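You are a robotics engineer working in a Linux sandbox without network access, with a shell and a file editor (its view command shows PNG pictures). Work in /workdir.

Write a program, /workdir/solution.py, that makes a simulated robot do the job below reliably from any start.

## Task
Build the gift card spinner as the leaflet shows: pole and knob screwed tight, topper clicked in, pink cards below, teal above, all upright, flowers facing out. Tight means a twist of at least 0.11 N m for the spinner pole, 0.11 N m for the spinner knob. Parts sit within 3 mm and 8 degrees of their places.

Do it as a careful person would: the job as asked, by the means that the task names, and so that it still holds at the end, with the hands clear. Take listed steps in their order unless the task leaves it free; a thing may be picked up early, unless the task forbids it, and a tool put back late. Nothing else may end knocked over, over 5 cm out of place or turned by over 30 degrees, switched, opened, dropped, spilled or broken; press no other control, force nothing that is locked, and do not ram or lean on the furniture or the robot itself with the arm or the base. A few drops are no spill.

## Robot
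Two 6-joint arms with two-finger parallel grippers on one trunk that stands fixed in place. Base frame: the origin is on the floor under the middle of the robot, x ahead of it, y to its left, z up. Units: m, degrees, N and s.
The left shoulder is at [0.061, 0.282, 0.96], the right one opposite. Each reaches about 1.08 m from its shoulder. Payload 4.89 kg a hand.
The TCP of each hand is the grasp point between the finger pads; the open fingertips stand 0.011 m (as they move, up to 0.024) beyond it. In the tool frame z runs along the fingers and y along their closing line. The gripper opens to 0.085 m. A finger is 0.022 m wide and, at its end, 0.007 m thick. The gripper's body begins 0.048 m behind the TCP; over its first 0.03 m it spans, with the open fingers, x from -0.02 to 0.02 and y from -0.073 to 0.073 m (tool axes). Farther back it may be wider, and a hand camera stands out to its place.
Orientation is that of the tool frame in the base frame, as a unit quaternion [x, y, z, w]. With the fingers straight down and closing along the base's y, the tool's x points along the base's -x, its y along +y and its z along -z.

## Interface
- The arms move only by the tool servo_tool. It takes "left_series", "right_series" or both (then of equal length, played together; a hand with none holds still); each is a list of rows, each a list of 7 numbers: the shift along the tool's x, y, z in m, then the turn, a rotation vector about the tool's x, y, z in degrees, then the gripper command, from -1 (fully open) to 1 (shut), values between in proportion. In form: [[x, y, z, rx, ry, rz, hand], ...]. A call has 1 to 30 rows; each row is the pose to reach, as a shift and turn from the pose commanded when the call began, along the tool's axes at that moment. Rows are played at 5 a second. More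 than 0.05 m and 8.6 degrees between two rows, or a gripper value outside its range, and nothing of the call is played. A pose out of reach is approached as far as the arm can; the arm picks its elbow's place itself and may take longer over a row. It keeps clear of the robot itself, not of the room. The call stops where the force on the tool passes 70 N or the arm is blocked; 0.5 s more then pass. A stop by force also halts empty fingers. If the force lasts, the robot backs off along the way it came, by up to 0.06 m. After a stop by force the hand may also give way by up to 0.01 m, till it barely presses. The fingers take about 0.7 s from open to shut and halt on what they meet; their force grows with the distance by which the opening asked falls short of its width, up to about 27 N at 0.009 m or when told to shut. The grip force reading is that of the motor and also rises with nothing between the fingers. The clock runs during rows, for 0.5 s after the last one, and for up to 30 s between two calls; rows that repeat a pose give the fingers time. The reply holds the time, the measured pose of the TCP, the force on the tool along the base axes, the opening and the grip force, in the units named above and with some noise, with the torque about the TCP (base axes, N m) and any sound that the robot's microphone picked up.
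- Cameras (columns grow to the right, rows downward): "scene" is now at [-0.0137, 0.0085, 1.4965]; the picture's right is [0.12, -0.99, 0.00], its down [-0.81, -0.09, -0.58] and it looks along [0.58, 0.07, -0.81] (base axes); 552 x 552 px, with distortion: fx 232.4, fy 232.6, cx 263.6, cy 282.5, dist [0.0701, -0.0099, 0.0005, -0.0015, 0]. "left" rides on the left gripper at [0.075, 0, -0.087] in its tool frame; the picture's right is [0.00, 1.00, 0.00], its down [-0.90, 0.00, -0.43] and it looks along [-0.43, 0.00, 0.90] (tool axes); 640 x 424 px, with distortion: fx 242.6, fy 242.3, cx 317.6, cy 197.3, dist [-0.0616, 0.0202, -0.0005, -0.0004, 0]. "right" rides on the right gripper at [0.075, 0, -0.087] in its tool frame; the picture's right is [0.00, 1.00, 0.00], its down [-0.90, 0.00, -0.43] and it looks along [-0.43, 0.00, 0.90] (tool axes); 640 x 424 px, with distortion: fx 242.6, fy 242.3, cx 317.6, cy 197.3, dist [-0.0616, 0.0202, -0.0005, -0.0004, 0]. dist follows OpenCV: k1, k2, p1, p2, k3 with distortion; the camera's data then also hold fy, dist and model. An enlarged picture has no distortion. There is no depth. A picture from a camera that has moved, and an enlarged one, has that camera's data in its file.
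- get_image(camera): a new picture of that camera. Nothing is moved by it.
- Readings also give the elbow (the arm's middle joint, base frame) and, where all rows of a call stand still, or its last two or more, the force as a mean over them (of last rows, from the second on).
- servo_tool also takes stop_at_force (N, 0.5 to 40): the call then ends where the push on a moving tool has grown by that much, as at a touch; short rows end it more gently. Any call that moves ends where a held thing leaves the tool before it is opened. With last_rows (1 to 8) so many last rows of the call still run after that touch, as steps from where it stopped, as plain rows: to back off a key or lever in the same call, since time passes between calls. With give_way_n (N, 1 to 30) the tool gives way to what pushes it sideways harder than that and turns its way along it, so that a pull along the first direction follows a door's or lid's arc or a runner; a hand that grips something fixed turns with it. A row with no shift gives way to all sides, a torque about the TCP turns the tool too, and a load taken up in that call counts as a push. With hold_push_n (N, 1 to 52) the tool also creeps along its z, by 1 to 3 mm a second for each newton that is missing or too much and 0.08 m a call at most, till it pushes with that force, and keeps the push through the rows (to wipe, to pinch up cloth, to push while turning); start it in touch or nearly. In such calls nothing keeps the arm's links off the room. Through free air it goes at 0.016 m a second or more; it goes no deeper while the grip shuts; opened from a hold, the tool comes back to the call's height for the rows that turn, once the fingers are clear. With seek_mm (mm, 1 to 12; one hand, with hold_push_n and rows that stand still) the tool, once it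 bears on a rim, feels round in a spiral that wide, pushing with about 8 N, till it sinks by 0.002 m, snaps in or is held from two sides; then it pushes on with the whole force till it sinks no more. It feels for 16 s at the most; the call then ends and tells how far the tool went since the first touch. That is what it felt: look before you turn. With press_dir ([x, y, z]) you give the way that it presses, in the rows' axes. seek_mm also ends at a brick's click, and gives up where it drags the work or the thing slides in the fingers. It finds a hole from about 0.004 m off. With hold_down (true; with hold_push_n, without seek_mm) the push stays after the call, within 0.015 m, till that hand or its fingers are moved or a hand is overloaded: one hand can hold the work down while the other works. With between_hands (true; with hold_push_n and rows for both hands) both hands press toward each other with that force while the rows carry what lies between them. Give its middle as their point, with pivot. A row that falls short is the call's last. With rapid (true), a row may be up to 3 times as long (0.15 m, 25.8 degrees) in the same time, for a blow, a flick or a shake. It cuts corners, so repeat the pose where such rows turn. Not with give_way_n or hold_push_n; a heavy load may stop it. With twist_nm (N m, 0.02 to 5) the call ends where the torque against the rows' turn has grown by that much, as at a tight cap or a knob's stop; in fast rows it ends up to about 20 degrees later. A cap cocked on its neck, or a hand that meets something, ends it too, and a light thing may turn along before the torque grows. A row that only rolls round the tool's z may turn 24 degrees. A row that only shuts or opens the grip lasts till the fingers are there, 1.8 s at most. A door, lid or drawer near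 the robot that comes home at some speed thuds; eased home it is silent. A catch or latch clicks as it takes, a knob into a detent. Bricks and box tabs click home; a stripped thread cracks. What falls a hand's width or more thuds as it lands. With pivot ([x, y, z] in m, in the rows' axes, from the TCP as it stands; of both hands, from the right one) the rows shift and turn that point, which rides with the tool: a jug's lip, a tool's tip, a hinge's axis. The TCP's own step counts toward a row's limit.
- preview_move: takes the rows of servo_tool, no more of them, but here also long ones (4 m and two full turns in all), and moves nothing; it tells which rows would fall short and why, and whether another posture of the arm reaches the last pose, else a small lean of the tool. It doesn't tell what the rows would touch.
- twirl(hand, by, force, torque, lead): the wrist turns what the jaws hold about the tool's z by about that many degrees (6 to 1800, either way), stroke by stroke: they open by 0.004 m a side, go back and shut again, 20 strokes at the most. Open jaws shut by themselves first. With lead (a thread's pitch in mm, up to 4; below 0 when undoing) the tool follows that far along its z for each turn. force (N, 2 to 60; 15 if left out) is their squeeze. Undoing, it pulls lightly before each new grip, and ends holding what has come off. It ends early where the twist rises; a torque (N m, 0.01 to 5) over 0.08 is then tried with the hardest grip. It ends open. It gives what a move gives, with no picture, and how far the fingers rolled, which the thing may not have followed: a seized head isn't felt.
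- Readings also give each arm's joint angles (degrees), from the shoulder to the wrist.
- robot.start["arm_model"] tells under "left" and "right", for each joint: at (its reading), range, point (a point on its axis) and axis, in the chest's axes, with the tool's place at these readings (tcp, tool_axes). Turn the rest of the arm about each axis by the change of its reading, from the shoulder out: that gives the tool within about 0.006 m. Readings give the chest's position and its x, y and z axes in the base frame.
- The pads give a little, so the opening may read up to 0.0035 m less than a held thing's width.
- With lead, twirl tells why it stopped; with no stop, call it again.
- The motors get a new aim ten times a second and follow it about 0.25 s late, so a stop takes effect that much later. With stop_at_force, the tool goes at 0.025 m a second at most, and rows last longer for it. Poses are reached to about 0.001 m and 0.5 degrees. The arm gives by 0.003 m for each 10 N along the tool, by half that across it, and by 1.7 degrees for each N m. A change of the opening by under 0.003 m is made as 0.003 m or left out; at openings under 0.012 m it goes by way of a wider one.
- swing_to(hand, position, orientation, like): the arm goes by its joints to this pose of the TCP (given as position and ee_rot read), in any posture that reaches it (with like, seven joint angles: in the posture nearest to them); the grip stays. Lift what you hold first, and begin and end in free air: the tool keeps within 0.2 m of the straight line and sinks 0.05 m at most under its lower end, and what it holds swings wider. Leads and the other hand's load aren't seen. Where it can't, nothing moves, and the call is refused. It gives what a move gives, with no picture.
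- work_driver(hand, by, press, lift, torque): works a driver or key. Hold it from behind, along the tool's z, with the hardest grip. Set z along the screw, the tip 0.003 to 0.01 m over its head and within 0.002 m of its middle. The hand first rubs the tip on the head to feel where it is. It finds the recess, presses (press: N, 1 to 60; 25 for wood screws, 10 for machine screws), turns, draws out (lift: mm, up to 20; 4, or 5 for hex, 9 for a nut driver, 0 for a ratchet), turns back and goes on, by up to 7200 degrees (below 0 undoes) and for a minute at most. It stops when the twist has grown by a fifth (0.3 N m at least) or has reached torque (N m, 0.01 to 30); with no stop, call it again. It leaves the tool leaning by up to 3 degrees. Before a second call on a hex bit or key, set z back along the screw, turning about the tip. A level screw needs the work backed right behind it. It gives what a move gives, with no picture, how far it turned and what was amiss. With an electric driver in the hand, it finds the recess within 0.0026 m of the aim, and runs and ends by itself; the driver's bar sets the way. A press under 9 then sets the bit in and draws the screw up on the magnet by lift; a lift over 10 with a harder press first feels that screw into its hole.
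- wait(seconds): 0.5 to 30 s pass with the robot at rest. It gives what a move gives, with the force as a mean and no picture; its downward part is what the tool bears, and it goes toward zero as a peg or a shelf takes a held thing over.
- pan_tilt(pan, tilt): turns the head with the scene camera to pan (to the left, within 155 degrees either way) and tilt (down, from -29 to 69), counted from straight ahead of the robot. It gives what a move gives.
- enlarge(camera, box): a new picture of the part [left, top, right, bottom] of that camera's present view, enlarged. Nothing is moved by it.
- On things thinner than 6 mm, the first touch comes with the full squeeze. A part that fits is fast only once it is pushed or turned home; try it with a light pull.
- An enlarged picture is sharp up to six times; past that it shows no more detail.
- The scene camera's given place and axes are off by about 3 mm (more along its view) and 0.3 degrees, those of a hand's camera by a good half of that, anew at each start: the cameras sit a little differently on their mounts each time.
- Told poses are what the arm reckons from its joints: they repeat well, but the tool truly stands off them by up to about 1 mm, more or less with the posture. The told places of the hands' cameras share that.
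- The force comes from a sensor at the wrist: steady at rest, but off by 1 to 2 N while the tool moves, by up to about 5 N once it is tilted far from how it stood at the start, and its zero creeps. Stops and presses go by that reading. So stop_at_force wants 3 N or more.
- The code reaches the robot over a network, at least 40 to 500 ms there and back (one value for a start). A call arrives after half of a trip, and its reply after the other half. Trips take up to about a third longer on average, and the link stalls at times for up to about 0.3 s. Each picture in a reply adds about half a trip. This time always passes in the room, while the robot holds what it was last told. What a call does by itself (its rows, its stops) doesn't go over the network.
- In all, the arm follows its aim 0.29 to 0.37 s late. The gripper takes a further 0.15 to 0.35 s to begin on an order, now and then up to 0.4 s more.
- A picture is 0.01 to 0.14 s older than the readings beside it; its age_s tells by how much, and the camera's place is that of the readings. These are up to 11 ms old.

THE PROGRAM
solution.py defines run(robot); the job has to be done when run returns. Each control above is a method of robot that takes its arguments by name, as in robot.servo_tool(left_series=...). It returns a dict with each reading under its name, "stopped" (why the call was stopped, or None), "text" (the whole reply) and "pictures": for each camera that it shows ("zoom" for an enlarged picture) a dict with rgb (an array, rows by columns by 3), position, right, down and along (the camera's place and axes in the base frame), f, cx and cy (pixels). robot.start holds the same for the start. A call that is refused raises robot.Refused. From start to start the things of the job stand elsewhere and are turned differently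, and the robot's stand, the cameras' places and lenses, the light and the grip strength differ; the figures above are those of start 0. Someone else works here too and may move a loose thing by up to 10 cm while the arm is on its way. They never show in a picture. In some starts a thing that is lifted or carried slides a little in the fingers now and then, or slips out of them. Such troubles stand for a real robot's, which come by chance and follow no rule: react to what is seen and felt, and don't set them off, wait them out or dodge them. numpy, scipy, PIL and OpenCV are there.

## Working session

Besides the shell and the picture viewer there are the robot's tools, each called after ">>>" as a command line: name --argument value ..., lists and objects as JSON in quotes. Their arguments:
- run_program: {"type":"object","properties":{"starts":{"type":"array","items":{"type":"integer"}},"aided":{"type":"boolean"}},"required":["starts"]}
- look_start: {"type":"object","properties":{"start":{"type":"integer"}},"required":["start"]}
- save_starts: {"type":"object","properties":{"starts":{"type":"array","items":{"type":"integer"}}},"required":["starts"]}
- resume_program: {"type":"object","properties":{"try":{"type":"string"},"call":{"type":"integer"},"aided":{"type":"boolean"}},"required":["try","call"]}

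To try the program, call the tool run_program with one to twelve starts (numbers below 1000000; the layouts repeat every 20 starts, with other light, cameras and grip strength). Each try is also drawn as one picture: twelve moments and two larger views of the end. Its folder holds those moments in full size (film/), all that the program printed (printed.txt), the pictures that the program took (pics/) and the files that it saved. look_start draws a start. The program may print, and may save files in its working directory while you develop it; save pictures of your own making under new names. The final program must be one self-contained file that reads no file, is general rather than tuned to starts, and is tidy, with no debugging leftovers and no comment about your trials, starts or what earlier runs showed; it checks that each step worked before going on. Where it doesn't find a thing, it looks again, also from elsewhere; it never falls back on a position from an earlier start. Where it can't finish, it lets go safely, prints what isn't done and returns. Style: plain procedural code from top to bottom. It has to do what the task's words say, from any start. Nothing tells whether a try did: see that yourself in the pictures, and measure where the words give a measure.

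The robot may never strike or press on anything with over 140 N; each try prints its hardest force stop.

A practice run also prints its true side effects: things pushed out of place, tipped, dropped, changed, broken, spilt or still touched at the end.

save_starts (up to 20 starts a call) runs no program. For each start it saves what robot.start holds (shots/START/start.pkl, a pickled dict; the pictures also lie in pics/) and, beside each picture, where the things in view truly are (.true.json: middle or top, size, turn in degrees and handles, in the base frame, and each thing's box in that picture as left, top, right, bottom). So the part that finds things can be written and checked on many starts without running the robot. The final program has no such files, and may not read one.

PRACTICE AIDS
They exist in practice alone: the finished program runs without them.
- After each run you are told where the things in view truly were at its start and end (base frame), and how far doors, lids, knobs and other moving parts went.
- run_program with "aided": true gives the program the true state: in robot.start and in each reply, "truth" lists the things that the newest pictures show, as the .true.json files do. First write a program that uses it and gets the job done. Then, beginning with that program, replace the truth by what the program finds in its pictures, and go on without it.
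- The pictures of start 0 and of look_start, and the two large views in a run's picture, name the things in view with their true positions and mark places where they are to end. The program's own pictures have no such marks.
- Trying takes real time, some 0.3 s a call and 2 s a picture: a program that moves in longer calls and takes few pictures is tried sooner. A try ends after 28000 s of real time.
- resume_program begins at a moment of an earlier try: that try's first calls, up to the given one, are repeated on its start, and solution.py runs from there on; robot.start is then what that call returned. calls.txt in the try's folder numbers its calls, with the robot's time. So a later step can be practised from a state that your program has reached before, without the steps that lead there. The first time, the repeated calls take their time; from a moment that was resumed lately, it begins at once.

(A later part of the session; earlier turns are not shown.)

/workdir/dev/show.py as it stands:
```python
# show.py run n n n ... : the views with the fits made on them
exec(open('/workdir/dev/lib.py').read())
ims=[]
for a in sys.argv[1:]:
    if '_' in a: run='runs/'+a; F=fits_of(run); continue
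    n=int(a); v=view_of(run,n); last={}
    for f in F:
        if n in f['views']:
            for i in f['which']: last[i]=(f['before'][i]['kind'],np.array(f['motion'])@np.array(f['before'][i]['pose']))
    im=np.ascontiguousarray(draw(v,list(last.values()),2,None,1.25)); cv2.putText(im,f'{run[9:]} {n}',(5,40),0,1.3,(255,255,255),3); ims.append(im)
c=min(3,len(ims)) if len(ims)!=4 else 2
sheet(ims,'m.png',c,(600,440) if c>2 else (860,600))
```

View /workdir/m.png

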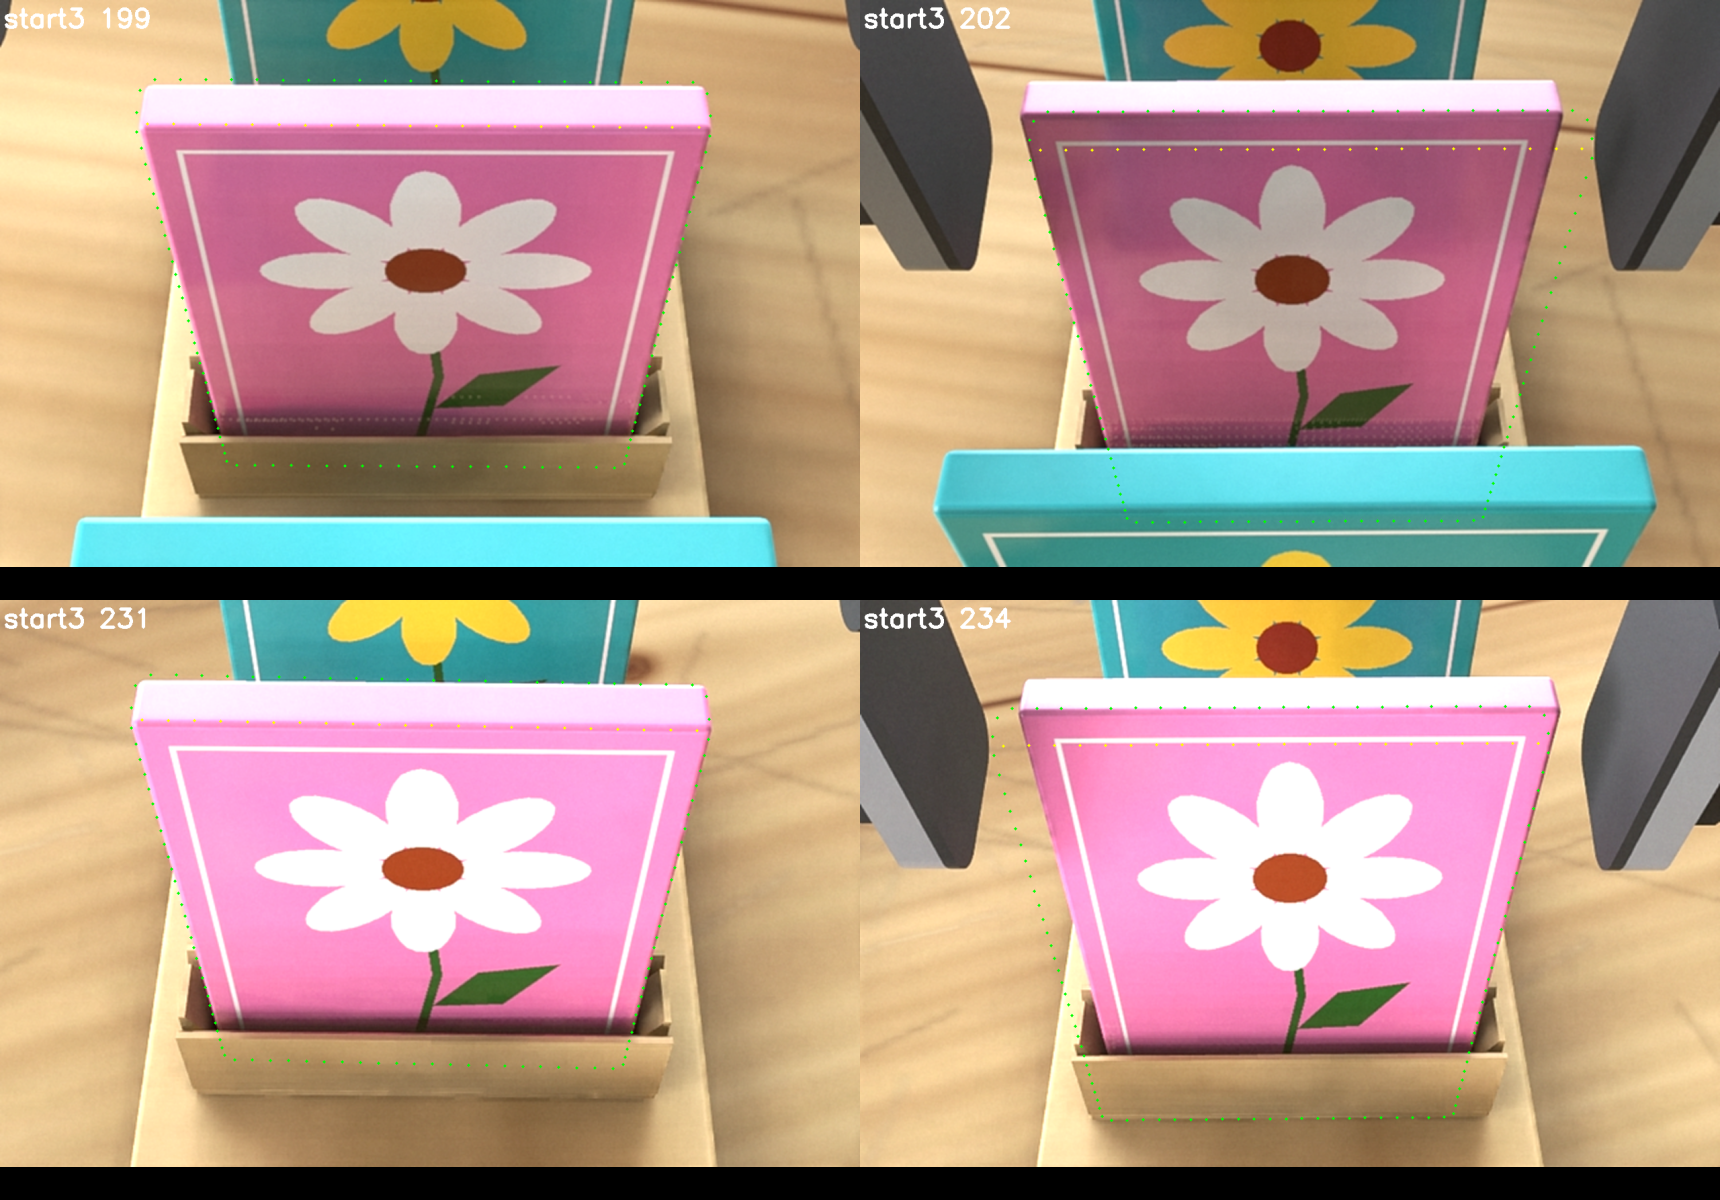

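View /workdir/m1.png

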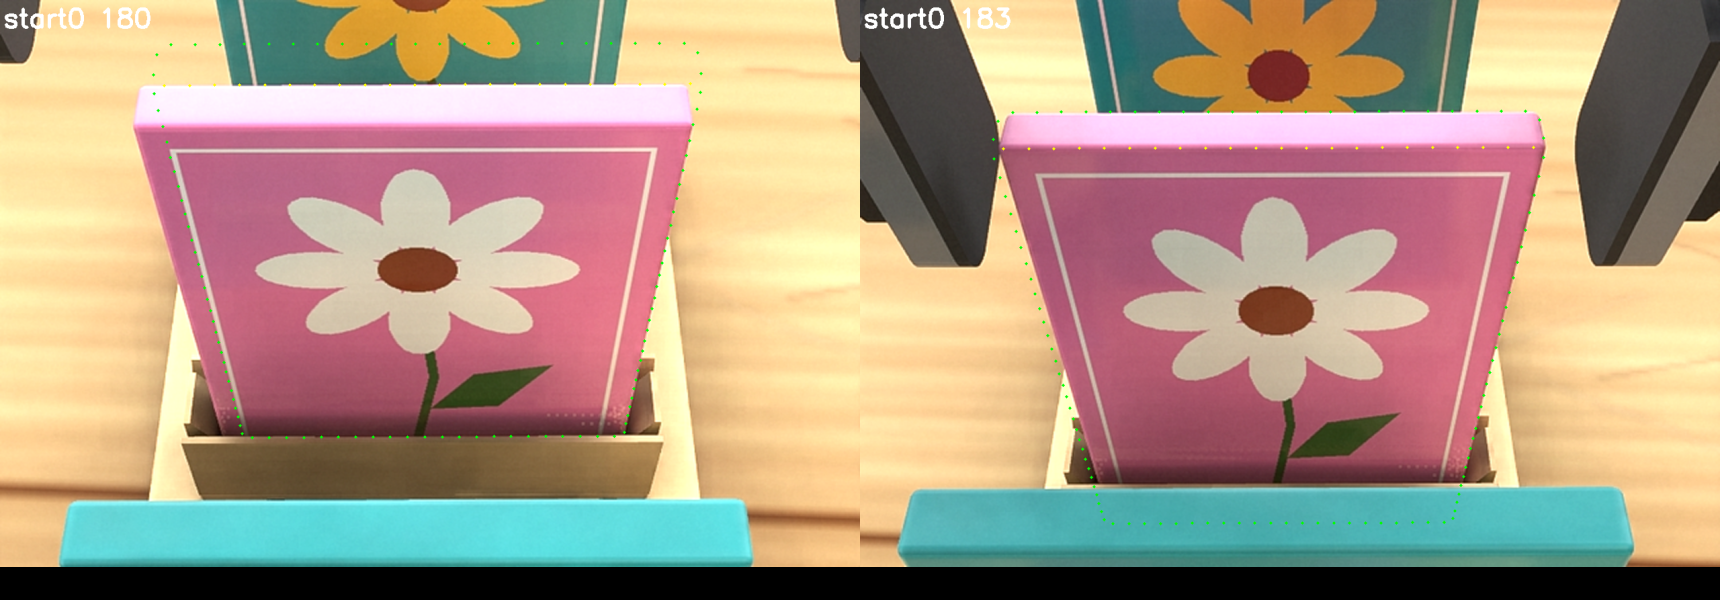

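```bash
cd /workdir && echo == 0; awk '/\[326 /{f=1} f' runs/014_start0/log.txt | grep -v "fit built\|FOLLOW" | cut -c1-250 | head -48
```

```text
== 0
[326 1021s]    reply servo_tool ['heard: thud', 'stopped in row 16 (left hand): the held thing left the tool'] 
[326 1021s] TROUBLE <run_path>.Trouble: the left hand was stopped: stopped in row 16 (left hand): the held thing left the tool; the commanded pose is now the measured one
[354 1079s]   search foot [332, 334, 336, 339, 341, 345, 347, 349, 352, 354] [([0.709, 0.032, 0.78], 0.38, '4'), ([0.896, -0.189, 0.78], 0.13, '291')]
[354 1079s]   fit loose teal v349 (0.7025 -0.3372 0.7480 x-160.0 t0.0/0) d [-0.0 -0.3 0.0] 0.1deg mark 0.67! true[-0.5 0.2 0.0] t0
[354 1079s]   fit loose teal v349 (0.8322 -0.2899 0.7480 x-158.9 t0.0/0) d [0.4 -0.3 0.0] 0.5deg mark 0.65! true[-0.2 0.9 0.0] t0
[354 1079s]   fit loose topper v354 (0.9465 -0.0797 0.7485 x-170.8 t96.0/9) d [0.0 -0.2 0.0] 0.0deg mark 0.58! true[-0.0 1.2 0.4] t96
[354 1079s]   fit loose block v354 (0.8800 -0.1563 0.7400 x0.0 t0.0/0) d [0.3 0.0 0.0] 0.5deg mark 0.50! true[-0.0 1.3 0.0] t0
[354 1079s]   search teal [332, 334, 336, 339, 341, 345, 347, 349, 352, 354] [([0.744, 0.27, 0.786], 0.62, '8'), ([0.585, -0.634, 0.786], 0.21, '319'), ([0.768, 0.265, 0.743], 0.05, '44'), ([0.855, -0.285, 0.743], 0.04, '49'), ([0.715, -0.339, 0.743]
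[354 1079s] CARRY teal loose left (0.7438 0.2700 0.8215 y-25.0 p0.0) -> SPINNER (0.6834 0.0769 0.9605 y-60.6 p0.0) cost 2.3
[359 1095s]   fit loose teal v359 (0.7372 0.2685 0.7480 x155.0 t0.0/0) d [-6.7 -1.5 0.0] 0.0deg mark 0.42 true[4.8 -0.5 -8.0] t0
[359 1095s]   way round False [1.    0.46  0.051]
[361 1101s]   play {'stop_at_force': 5} off [-0.3 -0.1 -0.0] F [0.1, 0.0, 0.2] M [0.01, 0.02, 0.01]
[362 1101s]   fit loose teal v362 (0.7427 0.2669 0.7480 x161.7 t0.0/0) d [5.5 -1.6 0.0] 6.8deg mark 0.40 true[-0.7 1.1 -8.0] t0
[362 1101s] TROUBLE <run_path>.Trouble: the fingers do not get round the teal: None
[365 1106s] CARRY teal loose left (0.7427 0.2669 0.8215 y-18.3 p0.0) -> SPINNER (0.6834 0.0769 0.9605 y-60.6 p0.0) cost 2.3
[368 1111s]   fit loose teal v368 (0.7367 0.2674 0.7480 x154.9 t0.0/0) d [-6.0 0.4 0.0] 6.9deg mark 0.42 true[5.3 0.6 -8.0] t0
[368 1111s]   way round False [1.    0.476 0.05 ]
[370 1117s]   play {'stop_at_force': 5} off [-0.1 0.1 0.1] F [-0.2, -0.7, 0.7] M [0.1, -0.03, 0.02]
[371 1117s]   fit loose teal v371 (0.7341 0.2683 0.7480 x154.8 t0.0/0) d [-2.6 1.0 0.0] 0.1deg mark 0.37 true[7.9 -0.3 -8.0] t0
[372 1118s]   play {'stop_at_force': 5} off [-0.1 -0.2 -0.1] F [-1.3, -0.7, 1.0] M [0.11, -0.19, 0.0]
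[373 1120s]   grip 0.0560 27.3 F [-0.9, -0.5, 1.7]
[376 1128s]   fit held teal v376 (0.6843 0.0767 0.9211 x119.5 t0.5/21) d [0.2 0.2 -0.0] 0.5deg mark 0.32 true[2.4 -6.9 -8.1] t0
[376 1128s]   fit held teal v376 (0.6879 0.0705 0.9156 x119.5 t1.6/101) d [-7.2 0.0 5.5] 1.6deg mark 0.65 true[-0.7 -1.6 -2.6] t0
[379 1131s]   fit held teal v379 (0.6819 0.0761 0.9211 x120.6 t0.3/36) d [0.0 -0.3 -0.0] 0.5deg mark 0.65 true[-0.1 -2.2 -3.1] t2
[379 1131s]   fit held teal v379 (0.6819 0.0761 0.9211 x120.6 t0.3/32) d [-0.0 0.0 0.0] 0.0deg mark 0.64! true[-0.1 -2.2 -3.1] t2
[382 1137s]    reply servo_tool ['stopped in row 13 (left hand): TOUCH'] 
[382 1137s]   play {'stop_at_force': 4} off [-0.7 0.8 5.7] F [-1.3, 0.9, 1.2] M [0.2, -0.03, 0.02]
[386 1141s]   fit loose teal v386 (0.6821 0.0752 0.8870 x120.5 t1.4/120) d [0.6 -1.8 0.0] 1.4deg mark 0.72 true[-0.7 1.0 0.0] t0
[386 1141s]   fit loose teal v386 (0.6821 0.0752 0.8869 x120.5 t1.4/120) d [0.0 0.0 -0.1] 0.0deg mark 0.71 true[-0.7 1.0 0.1] t0
[386 1141s]   fit loose teal v386 (0.6821 0.0752 0.8869 x120.5 t1.4/120) d [0.0 0.0 0.0] 0.0deg mark 0.70! true[-0.7 1.0 0.1] t0
[386 1141s] CARRY teal loose right (0.7025 -0.3369 0.8215 y20.1 p0.0) -> SPINNER (0.6632 0.0062 0.9605 y30.5 p0.0) cost 2.4
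[392 1158s]   fit loose teal v392 (0.7027 -0.3363 0.7480 x-159.8 t0.0/0) d [0.2 0.6 0.0] 0.0deg mark 0.79 true[-0.7 -0.7 0.0] t0
[392 1158s]   way round False [1.    0.577 0.046]
[394 1164s]   play {'stop_at_force': 5} off [-0.7 0.7 -0.1] F [0.2, 0.0, 0.1] M [0.01, 0.05, 0.01]
[395 1164s]   fit loose teal v395 (0.7028 -0.3362 0.7480 x-159.4 t0.0/0) d [0.2 0.1 0.0] 0.5deg mark 0.76 true[-0.8 -0.8 0.0] t0
[396 1166s]   play {'stop_at_force': 5} off [0.3 0.5 -0.2] F [0.2, 0.2, 0.3] M [-0.02, 0.05, 0.0]
[397 1168s]   grip 0.0560 26.9 F [0.1, 0.0, 1.0]
[399 1174s]    reply servo_tool ['heard: thud', 'stopped in row 14 (right hand): the held thing left the tool'] 
[399 1174s] TROUBLE <run_path>.Trouble: the right hand was stopped: stopped in row 14 (right hand): the held thing left the tool; the commanded pose is now the measured one
[428 1237s]   search foot [406, 408, 410, 413, 415, 419, 421, 423, 426, 428] [([0.708, 0.031, 0.78], 0.4, '4')]
[428 1237s]   fit loose teal v423 (0.8322 -0.2900 0.7480 x-159.2 t0.0/0) d [0.5 -0.4 0.0] 0.1deg mark 0.66! true[-0.2 1.0 0.0] t0
[428 1237s]   fit loose topper v428 (0.9467 -0.0797 0.7485 x-170.9 t96.0/9) d [0.2 -0.2 0.0] 0.0deg mark 0.59! true[-0.2 1.3 0.4] t96
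[428 1237s]   fit loose block v428 (0.8802 -0.1562 0.7400 x-0.1 t0.0/0) d [0.4 0.1 0.0] 0.4deg mark 0.51! true[-0.2 1.2 0.0] t0
[428 1237s]   search teal [406, 408, 410, 413, 415, 419, 421, 423, 426, 428] [([0.689, -0.24, 0.786], 0.46, '8'), ([0.576, -0.638, 0.786], 0.2, '415'), ([0.857, -0.287, 0.743], 0.04, '50'), ([0.68, -0.264, 0.743], 0.03, '44'), ([0.712, -0.229, 0.743]
[428 1237s] CARRY teal loose right (0.6891 -0.2400 0.8215 y23.7 p0.0) -> SPINNER (0.6634 0.0052 0.9605 y30.5 p0.0) cost 2.4
[431 1246s]   fit loose teal v431 (0.6842 -0.2385 0.7480 x-156.4 t0.0/0) d [-4.8 1.5 0.0] 0.0deg mark 0.41 true[4.8 -0.5 -8.0] t0
[431 1246s]   way round False [1.    0.493 0.049]
[433 1252s]   play {'stop_at_force': 5} off [0.1 -0.0 0.3] F [0.4, 0.3, 0.3] M [-0.04, 0.07, -0.01]
```

```bash
cd /workdir && for s in 1 5; do echo == $s; grep -B6 -m3 "TROUBLE" runs/014_start$s/log.txt | cut -c1-250; done
```

```text
== 1
[36 71s]   search ring [14, 16, 18, 21, 23, 27, 29, 31, 34, 36] [([0.552, 0.21, 0.746], 0.64, '1'), ([0.974, 0.029, 0.755], 0.33, '460')]
[36 71s]   search pole [14, 16, 18, 21, 23, 27, 29, 31, 34, 36] [([0.774, -0.009, 0.804], 0.44, '2'), ([1.093, -0.375, 0.804], 0.41, '484')]
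[36 71s]   search block [14, 16, 18, 21, 23, 27, 29, 31, 34, 36] [([0.829, -0.104, 0.751], 0.57, '1'), ([0.669, 0.203, 0.751], 0.3, '347')]
[36 71s]   search knob [14, 16, 18, 21, 23, 27, 29, 31, 34, 36] [([0.66, 0.199, 0.754], 0.68, '0'), ([0.971, 0.683, 0.758], 0.12, '576')]
[36 71s] CARRY carousel loose right (0.6461 0.0785 0.7789 y27.2 p0.0) -> table (0.7110 -0.1020 0.7789 y30.0 p0.0) cost 1.5
[40 90s]   fit loose carousel v40 (0.6560 0.0791 0.7400 x28.6 t0.0/0) d [10.0 0.7 0.0] 1.4deg mark 0.19! true[-65.0 23.9 0.0] t0
[40 90s] TROUBLE <run_path>.Trouble: the carousel is not where it was
--
[93 210s]   fit loose foot v93 (0.8336 0.1118 0.7400 x0.0 t0.0/0) d [-0.3 0.0 0.0] 0.0deg mark 0.64 true[-0.6 0.2 -3.0] t0
[94 212s]   grip 0.0095 42.3 F [-1.3, -0.7, -0.3]
[97 217s]   fit held foot v97 (0.7297 0.0152 0.7697 x-0.1 t0.3/58) d [0.1 0.5 0.0] 0.3deg mark 0.64 true[-0.8 -0.4 -2.7] t0
[97 217s]   fit held foot v97 (0.7298 0.0152 0.7695 x-0.1 t0.4/99) d [-0.0 0.0 0.2] 0.3deg mark 0.65! true[-0.7 -0.5 -2.5] t0
[99 222s]    reply servo_tool ['stopped in row 10 (left hand): TOUCH'] 
[99 222s]   play {'stop_at_force': 4} off [0.4 0.3 11.8] F [-1.0, -0.5, -9.9] M [0.07, -0.15, 0.01]
[99 222s] TROUBLE <run_path>.Trouble: the foot meets something over the table
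--
[255 653s]   fit built foot+5 v255 (0.7299 0.0149 0.7400 x0.0 t0.0/0) d [0.6 0.4 0.0] 0.0deg mark 0.50 true[0.1 -0.9 -3.0] t0
[255 653s]   fit built carousel+2 v255 (0.7299 0.0149 0.7680 x29.4 t0.0/0) d [0.0 0.0 0.0] 0.1deg mark 0.50 true[0.1 0.1 0.0] t0
[255 653s]   fit built foot+5 v255 (0.7300 0.0149 0.7400 x0.0 t0.0/0) d [0.0 -0.0 0.0] 0.0deg mark 0.52 true[0.0 -0.9 -3.0] t0
[256 653s]   fit loose pink v256 (0.6847 -0.0112 0.7720 x-150.6 t0.5/29) d [-0.2 -0.7 0.0] 0.5deg mark 0.80 true[0.0 -1.0 -0.0] t0
[256 653s]   fit loose pink v256 (0.6847 -0.0112 0.7720 x-150.6 t0.5/29) d [0.0 0.0 -0.0] 0.0deg mark 0.80 true[0.0 -1.0 0.0] t0
[256 653s]   fit loose pink v256 (0.6847 -0.0112 0.7720 x-150.6 t0.5/29) d [0.0 0.0 0.0] 0.0deg mark 0.80! true[0.0 -1.0 0.0] t0
[256 653s] TROUBLE <run_path>.Trouble: no hand can take the pink anywhere
== 5
[194 508s]   fit built carousel+4 v194 (0.5759 -0.1137 0.7680 x30.4 t0.0/0) d [-0.0 0.0 0.0] 0.1deg mark 0.50 true[-0.9 -0.3 0.0] t0
[194 508s]   fit built foot+7 v194 (0.5759 -0.1138 0.7400 x0.0 t0.0/0) d [0.0 -0.1 0.0] 0.0deg mark 0.50 true[-0.9 -1.2 -3.0] t0
[195 508s]   fit loose carousel v195 (0.5759 -0.1138 0.8830 x30.4 t0.0/0) d [0.0 0.0 -0.0] 0.0deg mark 0.54 true[0.1 -0.2 0.0] t0
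[195 508s]   fit loose carousel v195 (0.5759 -0.1138 0.8830 x30.4 t0.0/0) d [0.0 0.0 -0.0] 0.0deg mark 0.55! true[0.1 -0.2 0.0] t0
[195 508s] CARRY knob loose right (0.7244 -0.2222 0.7667 y-13.0 p-10.0) -> table (0.5996 -0.2840 0.7667 y30.0 p-10.0) cost 22.7
[199 534s]   fit loose knob v199 (0.7594 -0.2167 0.7540 x165.7 t90.0/166) d [13.6 10.4 0.0] 1.3deg mark 0.09! true[-105.9 -4.7 0.0] t90
[199 534s] TROUBLE <run_path>.Trouble: the knob is not where it was
--
[228 591s]   fit loose topper v228 (0.8622 -0.2062 0.7485 x-17.0 t96.0/163) d [0.3 0.1 0.0] 0.1deg mark 0.70! true[-0.6 -1.0 0.4] t96
[228 591s]   fit loose block v223 (0.7814 -0.3047 0.7400 x0.8 t0.0/0) d [0.3 0.2 0.0] 0.3deg mark 0.45! true[-1.4 -0.3 0.0] t0
[228 591s]   search knob [206, 208, 210, 213, 215, 219, 221, 223, 226, 228] [([0.637, -0.217, 0.754], 0.72, '1'), ([1.065, -0.684, 0.754], 0.23, '635')]
[228 591s] CARRY knob loose right (0.6516 -0.2173 0.7651 y-2.6 p-50.0) -> table (0.6396 -0.2674 0.7729 y-150.0 p40.0) cost 10.9
[232 607s]   fit loose knob v232 (0.6182 -0.2158 0.7540 x-3.3 t90.0/-3) d [-0.6 -0.0 0.0] 0.6deg mark 0.75 true[-0.1 -0.2 0.0] t90
[232 607s]   way round True [0.004 0.215]
[232 607s] TROUBLE <run_path>.Trouble: no hand can take the knob anywhere
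[235 612s] TROUBLE <run_path>.Trouble: no hand can take the knob anywhere
```

```bash
cd /workdir && echo == 4; awk '/held thing left/{f=1} f' runs/014_start4/log.txt | grep -v "FOLLOW" | grep "TROUBLE\|CARRY\|search\|reply\|carousel" | cut -c1-270 | head -52
```

```text
== 4
[60 138s]    reply servo_tool ['heard: thud', 'stopped in row 15 (right hand): the held thing left the tool'] 
[60 138s] TROUBLE <run_path>.Trouble: the right hand was stopped: stopped in row 15 (right hand): the held thing left the tool; the commanded pose is now the measured one
[90 202s]   search foot [68, 70, 72, 75, 77, 81, 83, 85, 88, 90] [([0.701, -0.058, 0.78], 0.61, '3'), ([0.892, -0.328, 0.78], 0.12, '331')]
[90 202s]   fit loose carousel v77 (0.7047 0.0950 0.7400 x2.7 t0.0/0) d [-0.4 -0.4 0.0] 0.3deg mark 0.62! true[0.3 1.0 0.0] t0
[90 202s]   fit loose carousel v85 (0.6847 -0.2614 0.7400 x16.2 t0.0/0) d [0.2 0.3 0.0] 0.1deg mark 0.61! true[1.3 0.4 0.0] t0
[90 202s]   search ring [68, 70, 72, 75, 77, 81, 83, 85, 88, 90] [([0.793, -0.335, 0.746], 0.64, '2'), ([1.041, -0.099, 0.755], 0.36, '341')]
[90 202s] CARRY ring loose right (0.7933 -0.3347 0.7670 y-30.0 p0.0) -> SPINNER (0.7009 -0.0577 0.7830 y30.0 p0.0) cost 4.7
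[104 236s]    reply servo_tool ['stopped in row 11 (right hand): TOUCH'] 
[105 257s]    reply servo_tool ['the right tool went since the first touch: [-0.0034, -0.0002, 0.0]'] 
[106 258s]    reply servo_tool ['stopped in row 2 (right hand): TOUCH'] 
[110 261s] CARRY carousel loose left (0.7052 0.0954 0.7789 y2.5 p0.0) -> SPINNER (0.6999 -0.0571 0.8069 y-60.0 p0.0) cost 2.2
[116 282s]   fit loose carousel v116 (0.7050 0.0959 0.7400 x2.7 t0.0/0) d [-0.2 0.5 0.0] 0.3deg mark 0.55 true[0.0 0.1 0.0] t0
[119 287s]   fit loose carousel v119 (0.7045 0.0961 0.7400 x2.6 t0.0/0) d [-0.5 0.2 0.0] 0.1deg mark 0.50 true[0.5 -0.1 0.0] t0
[123 297s]   fit held carousel v123 (0.7003 -0.0579 0.8269 x-59.9 t0.3/69) d [-0.4 -0.0 -0.0] 0.4deg mark 0.50 true[-0.3 0.8 0.1] t0
[123 297s]   fit held carousel v123 (0.7004 -0.0580 0.8265 x-59.9 t0.3/66) d [-0.2 -0.0 0.4] 0.0deg mark 0.52! true[-0.4 0.9 0.5] t0
[126 304s]    reply servo_tool ['stopped in row 22 (left hand): TOUCH'] 
[130 308s]   fit loose carousel v130 (0.6992 -0.0580 0.7673 x-60.0 t0.0/0) d [0.0 0.0 -0.7] 0.0deg mark 0.47 true[0.8 1.0 0.7] t0
[130 308s]   fit loose carousel v130 (0.6992 -0.0580 0.7673 x-60.0 t0.0/0) d [0.0 0.0 0.0] 0.0deg mark 0.47! true[0.8 1.0 0.7] t0
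[130 308s] CARRY pole loose right (0.8399 -0.2024 0.8259 y0.0 p0.0) -> SPINNER (0.6992 -0.0580 0.8889 y30.0 p0.0) cost 1.6
[145 345s]   fit built carousel v145 (0.6998 -0.0571 0.7680 x-60.6 t0.0/0) d [-0.0 0.0 0.0] 0.6deg mark 0.60 true[0.2 0.1 0.0] t0
[147 350s]    reply servo_tool ['stopped in row 9 (right hand): TOUCH'] 
[148 418s]    reply twirl ['fingers rolled: 1060.0', 'strokes: 7'] 
[149 466s]    reply twirl ['fingers rolled: 382.0', 'strokes: 5', 'stopped: the twist at the wrist rose to the torque asked for'] 
[152 471s]   fit built carousel v152 (0.6994 -0.0574 0.7680 x-61.0 t0.0/0) d [0.0 0.0 0.0] 0.4deg mark 0.66 true[0.6 0.4 0.0] t0
[153 471s] CARRY pink loose right (0.8472 -0.4429 0.8214 y2.6 p10.0) -> SPINNER (0.7251 -0.1038 0.8454 y119.0 p10.0) cost 2.6
[166 498s]   fit built carousel v166 (0.6992 -0.0573 0.7680 x-62.3 t0.0/0) d [0.0 0.0 0.0] 1.3deg mark 0.42 true[0.8 0.3 0.0] t0
[168 504s]    reply servo_tool ['stopped in row 12 (right hand): TOUCH'] 
[169 523s]    reply servo_tool ['the right tool went since the first touch: [0.0019, 0.0006, -0.0005]'] 
[170 524s]    reply servo_tool ['stopped in row 2 (right hand): TOUCH'] 
[173 528s]   fit built carousel v173 (0.6994 -0.0569 0.7680 x-61.9 t0.0/0) d [0.0 -0.0 0.0] 0.4deg mark 0.42 true[-0.4 -0.1 0.0] t0
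[174 528s] CARRY pink loose left (0.6978 0.2286 0.8214 y18.0 p10.0) -> SPINNER (0.7463 -0.0320 0.8454 y-151.9 p10.0) cost 3.7
[187 564s]    reply servo_tool ['stopped in row 20 (left hand): the held thing left the tool'] 
[187 564s] TROUBLE <run_path>.Trouble: the left hand was stopped: stopped in row 20 (left hand): the held thing left the tool; the commanded pose is now the measured one
[215 621s]   search foot [193, 195, 197, 200, 202, 206, 208, 210, 213, 215] [([0.699, -0.059, 0.78], 0.43, '3')]
[215 621s]   fit loose carousel v210 (0.6848 -0.2614 0.7400 x16.4 t0.0/0) d [0.3 0.3 0.0] 0.3deg mark 0.61! true[1.2 0.4 0.0] t0
[215 621s]   search pink [193, 195, 197, 200, 202, 206, 208, 210, 213, 215] [([0.726, 0.081, 0.786], 0.56, '8'), ([0.892, -0.417, 0.786], 0.21, '23'), ([1.045, 0.071, 0.786], 0.18, '295'), ([1.034, 0.111, 0.786], 0.15, '261'), ([0.799, 0.264, 0.743], 0.11, '45')]
[215 621s] CARRY pink loose left (0.7260 0.0820 0.8214 y100.1 p-10.0) -> SPINNER (0.7454 -0.0337 0.8454 y28.1 p-10.0) cost 3.5
[229 656s]   fit built carousel+1 v229 (0.6995 -0.0567 0.7680 x-62.1 t0.0/0) d [0.0 -0.0 0.0] 0.1deg mark 0.53 true[-0.5 -0.3 0.0] t0
[232 659s]   fit built carousel+1 v232 (0.6995 -0.0568 0.7680 x-62.3 t0.0/0) d [-0.0 -0.0 0.0] 0.2deg mark 0.56 true[-0.5 -0.2 0.0] t0
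[237 668s]   fit built carousel+1 v237 (0.6993 -0.0567 0.7680 x-62.4 t0.0/0) d [0.0 -0.0 0.0] 0.1deg mark 0.53 true[-0.3 -0.3 0.0] t0
[238 668s] CARRY pink loose right (0.8928 -0.4408 0.8214 y2.7 p10.0) -> SPINNER (0.6747 -0.0097 0.8454 y-62.4 p10.0) cost 3.3
[254 708s]   fit built carousel+2 v254 (0.6997 -0.0585 0.7680 x-61.0 t0.0/0) d [-0.0 0.0 0.0] 1.4deg mark 0.45 true[-0.7 1.5 0.0] t0
[259 718s]   fit built carousel+2 v259 (0.6997 -0.0580 0.7680 x-63.3 t0.0/0) d [0.0 0.0 0.0] 2.3deg mark 0.47 true[0.3 0.0 0.0] t0
[260 718s] CARRY pink loose left (0.7843 0.2576 0.8214 y18.2 p10.0) -> SPINNER (0.6524 -0.0818 0.8454 y26.7 p10.0) cost 3.4
[276 756s]   fit built carousel+3 v276 (0.6996 -0.0565 0.7680 x-65.1 t0.0/0) d [0.0 0.0 0.0] 1.8deg mark 0.33 true[0.4 -1.5 0.0] t0
[279 759s]   fit built carousel+3 v279 (0.6998 -0.0567 0.7680 x-65.1 t0.0/0) d [0.0 0.0 0.0] 0.0deg mark 0.34 true[0.2 -1.3 0.0] t0
[284 769s]   fit built carousel+3 v284 (0.6980 -0.0580 0.7680 x-65.3 t0.0/0) d [0.0 0.0 0.0] 0.2deg mark 0.45 true[1.0 -0.0 0.0] t0
[285 769s] CARRY carousel loose right (0.6845 -0.2617 0.7789 y16.1 p0.0) -> SPINNER (0.6979 -0.0580 0.9219 y24.7 p0.0) cost 2.5
[291 789s]   fit loose carousel v291 (0.6849 -0.2613 0.7400 x16.2 t0.0/0) d [0.4 0.5 0.0] 0.1deg mark 0.52 true[1.1 0.3 0.0] t0
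[294 794s]   fit loose carousel v294 (0.6852 -0.2615 0.7400 x16.2 t0.0/0) d [0.3 -0.3 0.0] 0.0deg mark 0.51 true[0.8 0.5 0.0] t0
[298 803s]   fit held carousel v298 (0.6983 -0.0582 0.9421 x24.7 t0.4/67) d [1.3 -0.7 -0.0] 0.2deg mark 0.29! true[1.6 2.1 -2.1] t0
[298 803s]   fit held carousel v298 (0.7035 -0.0550 0.9358 x24.7 t1.9/-158) d [-4.8 -0.0 6.3] 2.1deg mark 0.31! true[-3.0 -0.8 4.2] t0
```

View /workdir/runs/014_start4/film.png

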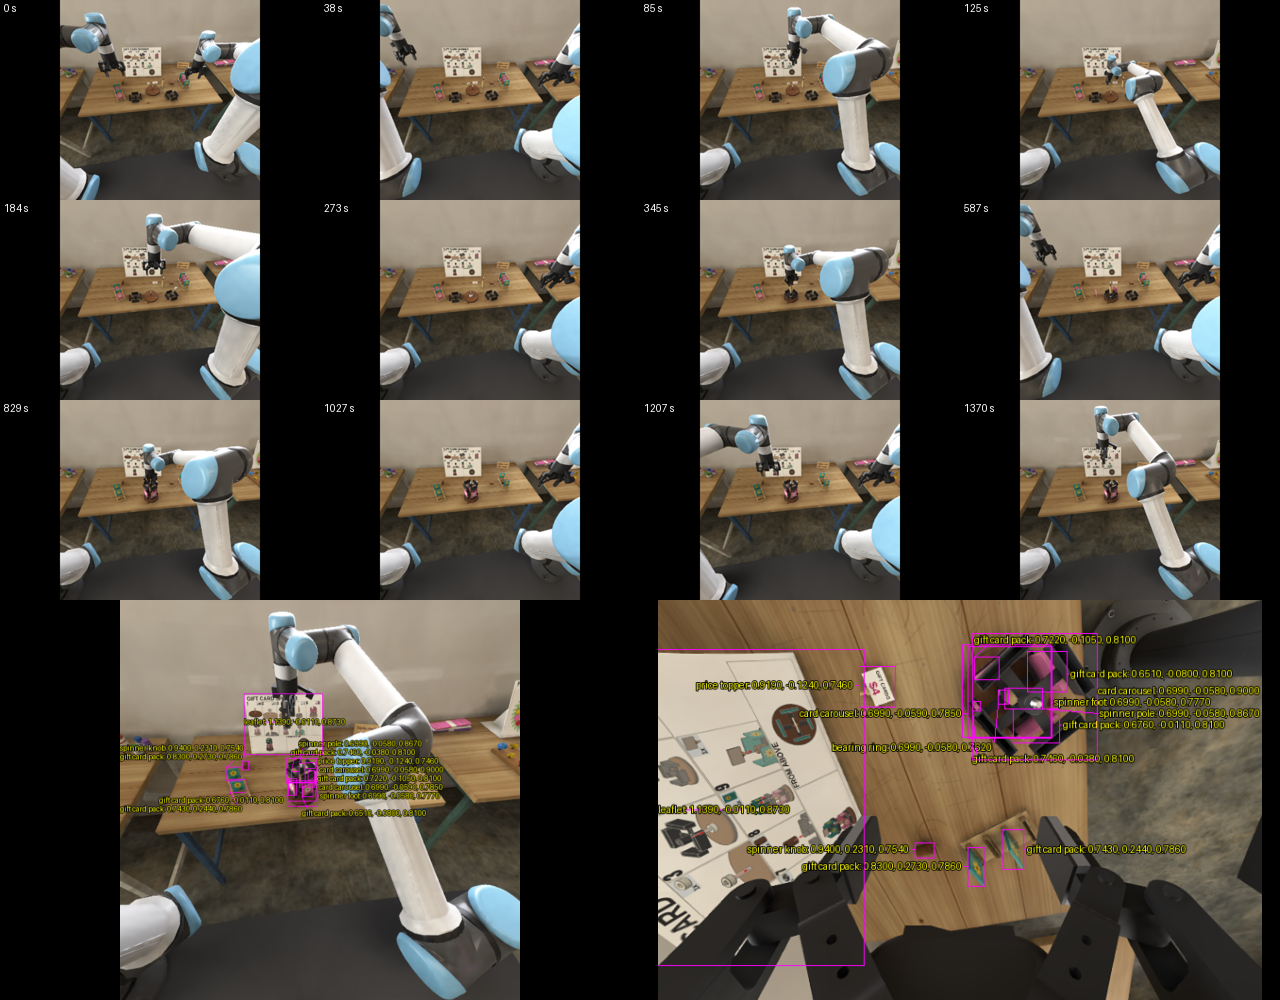

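```bash
cd /workdir && awk '/\[298 /{f=1} f' runs/014_start4/log.txt | cut -c1-200 | head -24; sed -n '/^\[100 /,/^\[107 /p' runs/014_start4/log.txt | cut -c1-200; sed -n '/^\[163 /,/^\[171 /p' runs/014_start4/log.txt | cut -c1-200; ls runs/014_start4/v30*
```

```text
[298 803s]   fit held carousel v298 (0.6983 -0.0582 0.9421 x24.7 t0.4/67) d [1.3 -0.7 -0.0] 0.2deg mark 0.29! true[1.6 2.1 -2.1] t0
[298 803s]   fit held carousel v298 (0.7035 -0.0550 0.9358 x24.7 t1.9/-158) d [-4.8 -0.0 6.3] 2.1deg mark 0.31! true[-3.0 -0.8 4.2] t0
[299 803s]   fit built foot+7 v299 (0.6996 -0.0573 0.7400 x0.0 t0.0/0) d [1.8 0.7 0.0] 0.0deg mark 0.50 true[-0.6 0.3 -3.0] t0
[299 803s]   fit built carousel+4 v299 (0.6996 -0.0573 0.7680 x-65.8 t0.0/0) d [0.0 -0.0 0.0] 0.6deg mark 0.48 true[-0.6 -0.7 0.0] t0
[299 803s]   fit built foot+7 v299 (0.6996 -0.0572 0.7400 x0.0 t0.0/0) d [0.0 0.1 0.0] 0.0deg mark 0.50 true[-0.6 0.2 -3.0] t0
[301 809s]    reply servo_tool ['stopped in row 11 (right hand): TOUCH'] 
[301 809s]   play {'stop_at_force': 4} off [-0.6 -0.1 37.9] F [-0.8, -0.2, -0.7] M [0.01, 0.05, 0.0]
[302 829s]    reply servo_tool ['the right tool went since the first touch: [-0.0033, 0.0008, 0.0009]'] 
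[302 829s]   play {'hold_push_n': 8, 'seek_mm': 3} off [-2.9 0.2 -31.7] F [6.9, -4.4, 8.2] M [-0.03, -0.03, -0.04]
[303 830s]    reply servo_tool ['stopped in row 4 (right hand): TOUCH'] 
[303 830s]   play {'stop_at_force': 4} off [2.0 -1.6 5.3] F [0.4, -1.1, 0.0] M [-0.06, -0.04, -0.01]
[306 834s]   fit built foot+7 v306 (0.6993 -0.0582 0.7400 x0.0 t0.0/0) d [-0.3 -1.0 0.0] 0.0deg mark 0.44 true[-0.3 0.2 -3.0] t0
[306 834s]   fit built carousel+4 v306 (0.6993 -0.0582 0.7680 x-66.2 t0.0/0) d [-0.0 0.0 0.0] 0.4deg mark 0.45 true[-0.3 -0.8 0.0] t0
[306 834s]   fit built foot+7 v306 (0.6994 -0.0583 0.7400 x0.0 t0.0/0) d [0.0 -0.1 0.0] 0.0deg mark 0.46 true[-0.4 0.3 -3.0] t0
[307 834s]   fit loose carousel v307 (0.6994 -0.0583 0.8822 x23.8 t0.0/0) d [0.0 0.0 -0.8] 0.0deg mark 0.27! true[-0.4 0.3 0.8] t0
[307 834s]   fit loose carousel v307 (0.6994 -0.0583 0.8806 x23.8 t0.0/0) d [0.0 0.0 -2.4] 0.0deg mark 0.29! true[-0.4 0.3 2.4] t0
[307 834s] TROUBLE <run_path>.Trouble: the carousel is not seen on the spinner
[337 900s]   search foot [315, 317, 319, 322, 324, 328, 330, 332, 335, 337] [([0.698, -0.059, 0.78], 0.42, '3'), ([0.951, 0.22, 0.78], 0.12, '376')]
[337 900s]   fit loose teal v324 (0.7420 0.2437 0.7480 x-161.9 t0.0/0) d [-0.2 -0.2 0.0] 0.4deg mark 0.75! true[1.0 0.3 0.0] t0
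[337 900s]   fit loose teal v319 (0.8290 0.2720 0.7480 x-161.9 t0.0/0) d [0.0 -0.3 0.0] 0.0deg mark 0.70! true[1.0 1.0 0.0] t0
[337 900s]   fit loose teal v335 (0.8025 -0.4453 0.7480 x-177.2 t0.0/0) d [-0.0 -0.0 0.0] 0.4deg mark 0.65! true[0.5 0.3 0.0] t0
[337 900s]   fit loose teal v335 (0.9395 -0.4379 0.7480 x-177.2 t0.0/0) d [-0.1 4.9 0.0] 0.0deg mark 0.68! true[1.5 0.9 0.0] t0
[337 900s]   fit loose topper v337 (0.9461 -0.1237 0.7485 x2.7 t96.0/-177) d [-0.1 -0.0 0.0] 0.1deg mark 0.68! true[0.7 1.0 0.4] t96
[337 900s]   fit loose block v335 (0.8781 -0.3066 0.7400 x-0.2 t0.0/0) d [-0.5 0.0 0.0] 1.1deg mark 0.41! true[1.9 1.6 0.0] t0
runs/014_start4/v306.json
runs/014_start4/v307.json
```

```bash
cd /workdir && sed -n '/^\[10[0-7] /p;/^\[16[3-9] /p' runs/014_start4/log.txt | cut -c1-200; python dev/show.py 014_start4 298 299 306 307 102 165
```

```text
[101 231s]   fit held ring v101 (0.7015 -0.0579 0.8274 x59.8 t1.0/-41) d [-0.1 0.2 -0.0] 0.6deg mark 0.51 true[0.4 -0.0 0.6] t0
[101 231s]   fit held ring v101 (0.7022 -0.0575 0.8264 x59.8 t1.3/-106) d [-0.8 0.0 1.0] 1.2deg mark 0.52! true[-0.2 -0.4 1.6] t0
[102 231s]   fit built foot v102 (0.7024 -0.0567 0.7400 x0.0 t0.0/0) d [1.5 1.0 0.0] 0.0deg mark 0.53 true[-0.4 -0.3 -3.0] t0
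[102 231s]   fit built foot v102 (0.7024 -0.0567 0.7400 x0.0 t0.0/0) d [0.0 -0.0 0.0] 0.0deg mark 0.54 true[-0.4 -0.3 -3.0] t0
[104 236s]    reply servo_tool ['stopped in row 11 (right hand): TOUCH'] 
[104 236s]   play {'stop_at_force': 4} off [-0.8 -0.1 47.9] F [-0.3, -0.4, 0.2] M [0.03, -0.06, 0.02]
[105 257s]    reply servo_tool ['the right tool went since the first touch: [-0.0034, -0.0002, 0.0]'] 
[105 257s]   play {'hold_push_n': 8, 'seek_mm': 3} off [-3.2 -0.6 -45.0] F [5.0, -9.0, 7.9] M [-0.06, -0.21, -0.03]
[106 258s]    reply servo_tool ['stopped in row 2 (right hand): TOUCH'] 
[106 258s]   play {'stop_at_force': 4} off [0.1 -0.1 2.9] F [-0.6, -0.9, 1.2] M [-0.03, -0.1, 0.01]
[165 498s]   fit held pink v165 (0.7241 -0.1026 0.8070 x-61.1 t0.6/0) d [-0.5 -0.0 -0.0] 0.6deg mark 0.49 true[0.5 -0.4 0.0] t0
[165 498s]   fit held pink v165 (0.7241 -0.1026 0.8055 x-61.1 t0.6/16) d [0.3 0.0 1.4] 0.2deg mark 0.59 true[0.5 -0.5 1.5] t0
[166 498s]   fit built foot+3 v166 (0.6992 -0.0573 0.7400 x0.0 t0.0/0) d [-0.2 0.2 0.0] 0.0deg mark 0.44 true[-0.2 0.3 -3.0] t0
[166 498s]   fit built carousel v166 (0.6992 -0.0573 0.7680 x-62.3 t0.0/0) d [0.0 0.0 0.0] 1.3deg mark 0.42 true[0.8 0.3 0.0] t0
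[166 498s]   fit built foot+3 v166 (0.6992 -0.0573 0.7400 x0.0 t0.0/0) d [0.0 -0.0 0.0] 0.0deg mark 0.46 true[-0.2 0.3 -3.0] t0
[168 504s]    reply servo_tool ['stopped in row 12 (right hand): TOUCH'] 
[168 504s]   play {'stop_at_force': 4} off [-0.3 -0.6 10.0] F [0.0, 0.0, -1.1] M [0.02, 0.1, 0.06]
[169 523s]    reply servo_tool ['the right tool went since the first touch: [0.0019, 0.0006, -0.0005]'] 
[169 523s]   play {'hold_push_n': 8, 'seek_mm': 3} off [1.6 0.8 -9.9] F [-0.4, 0.6, 6.3] M [0.05, 0.22, 0.0]
```

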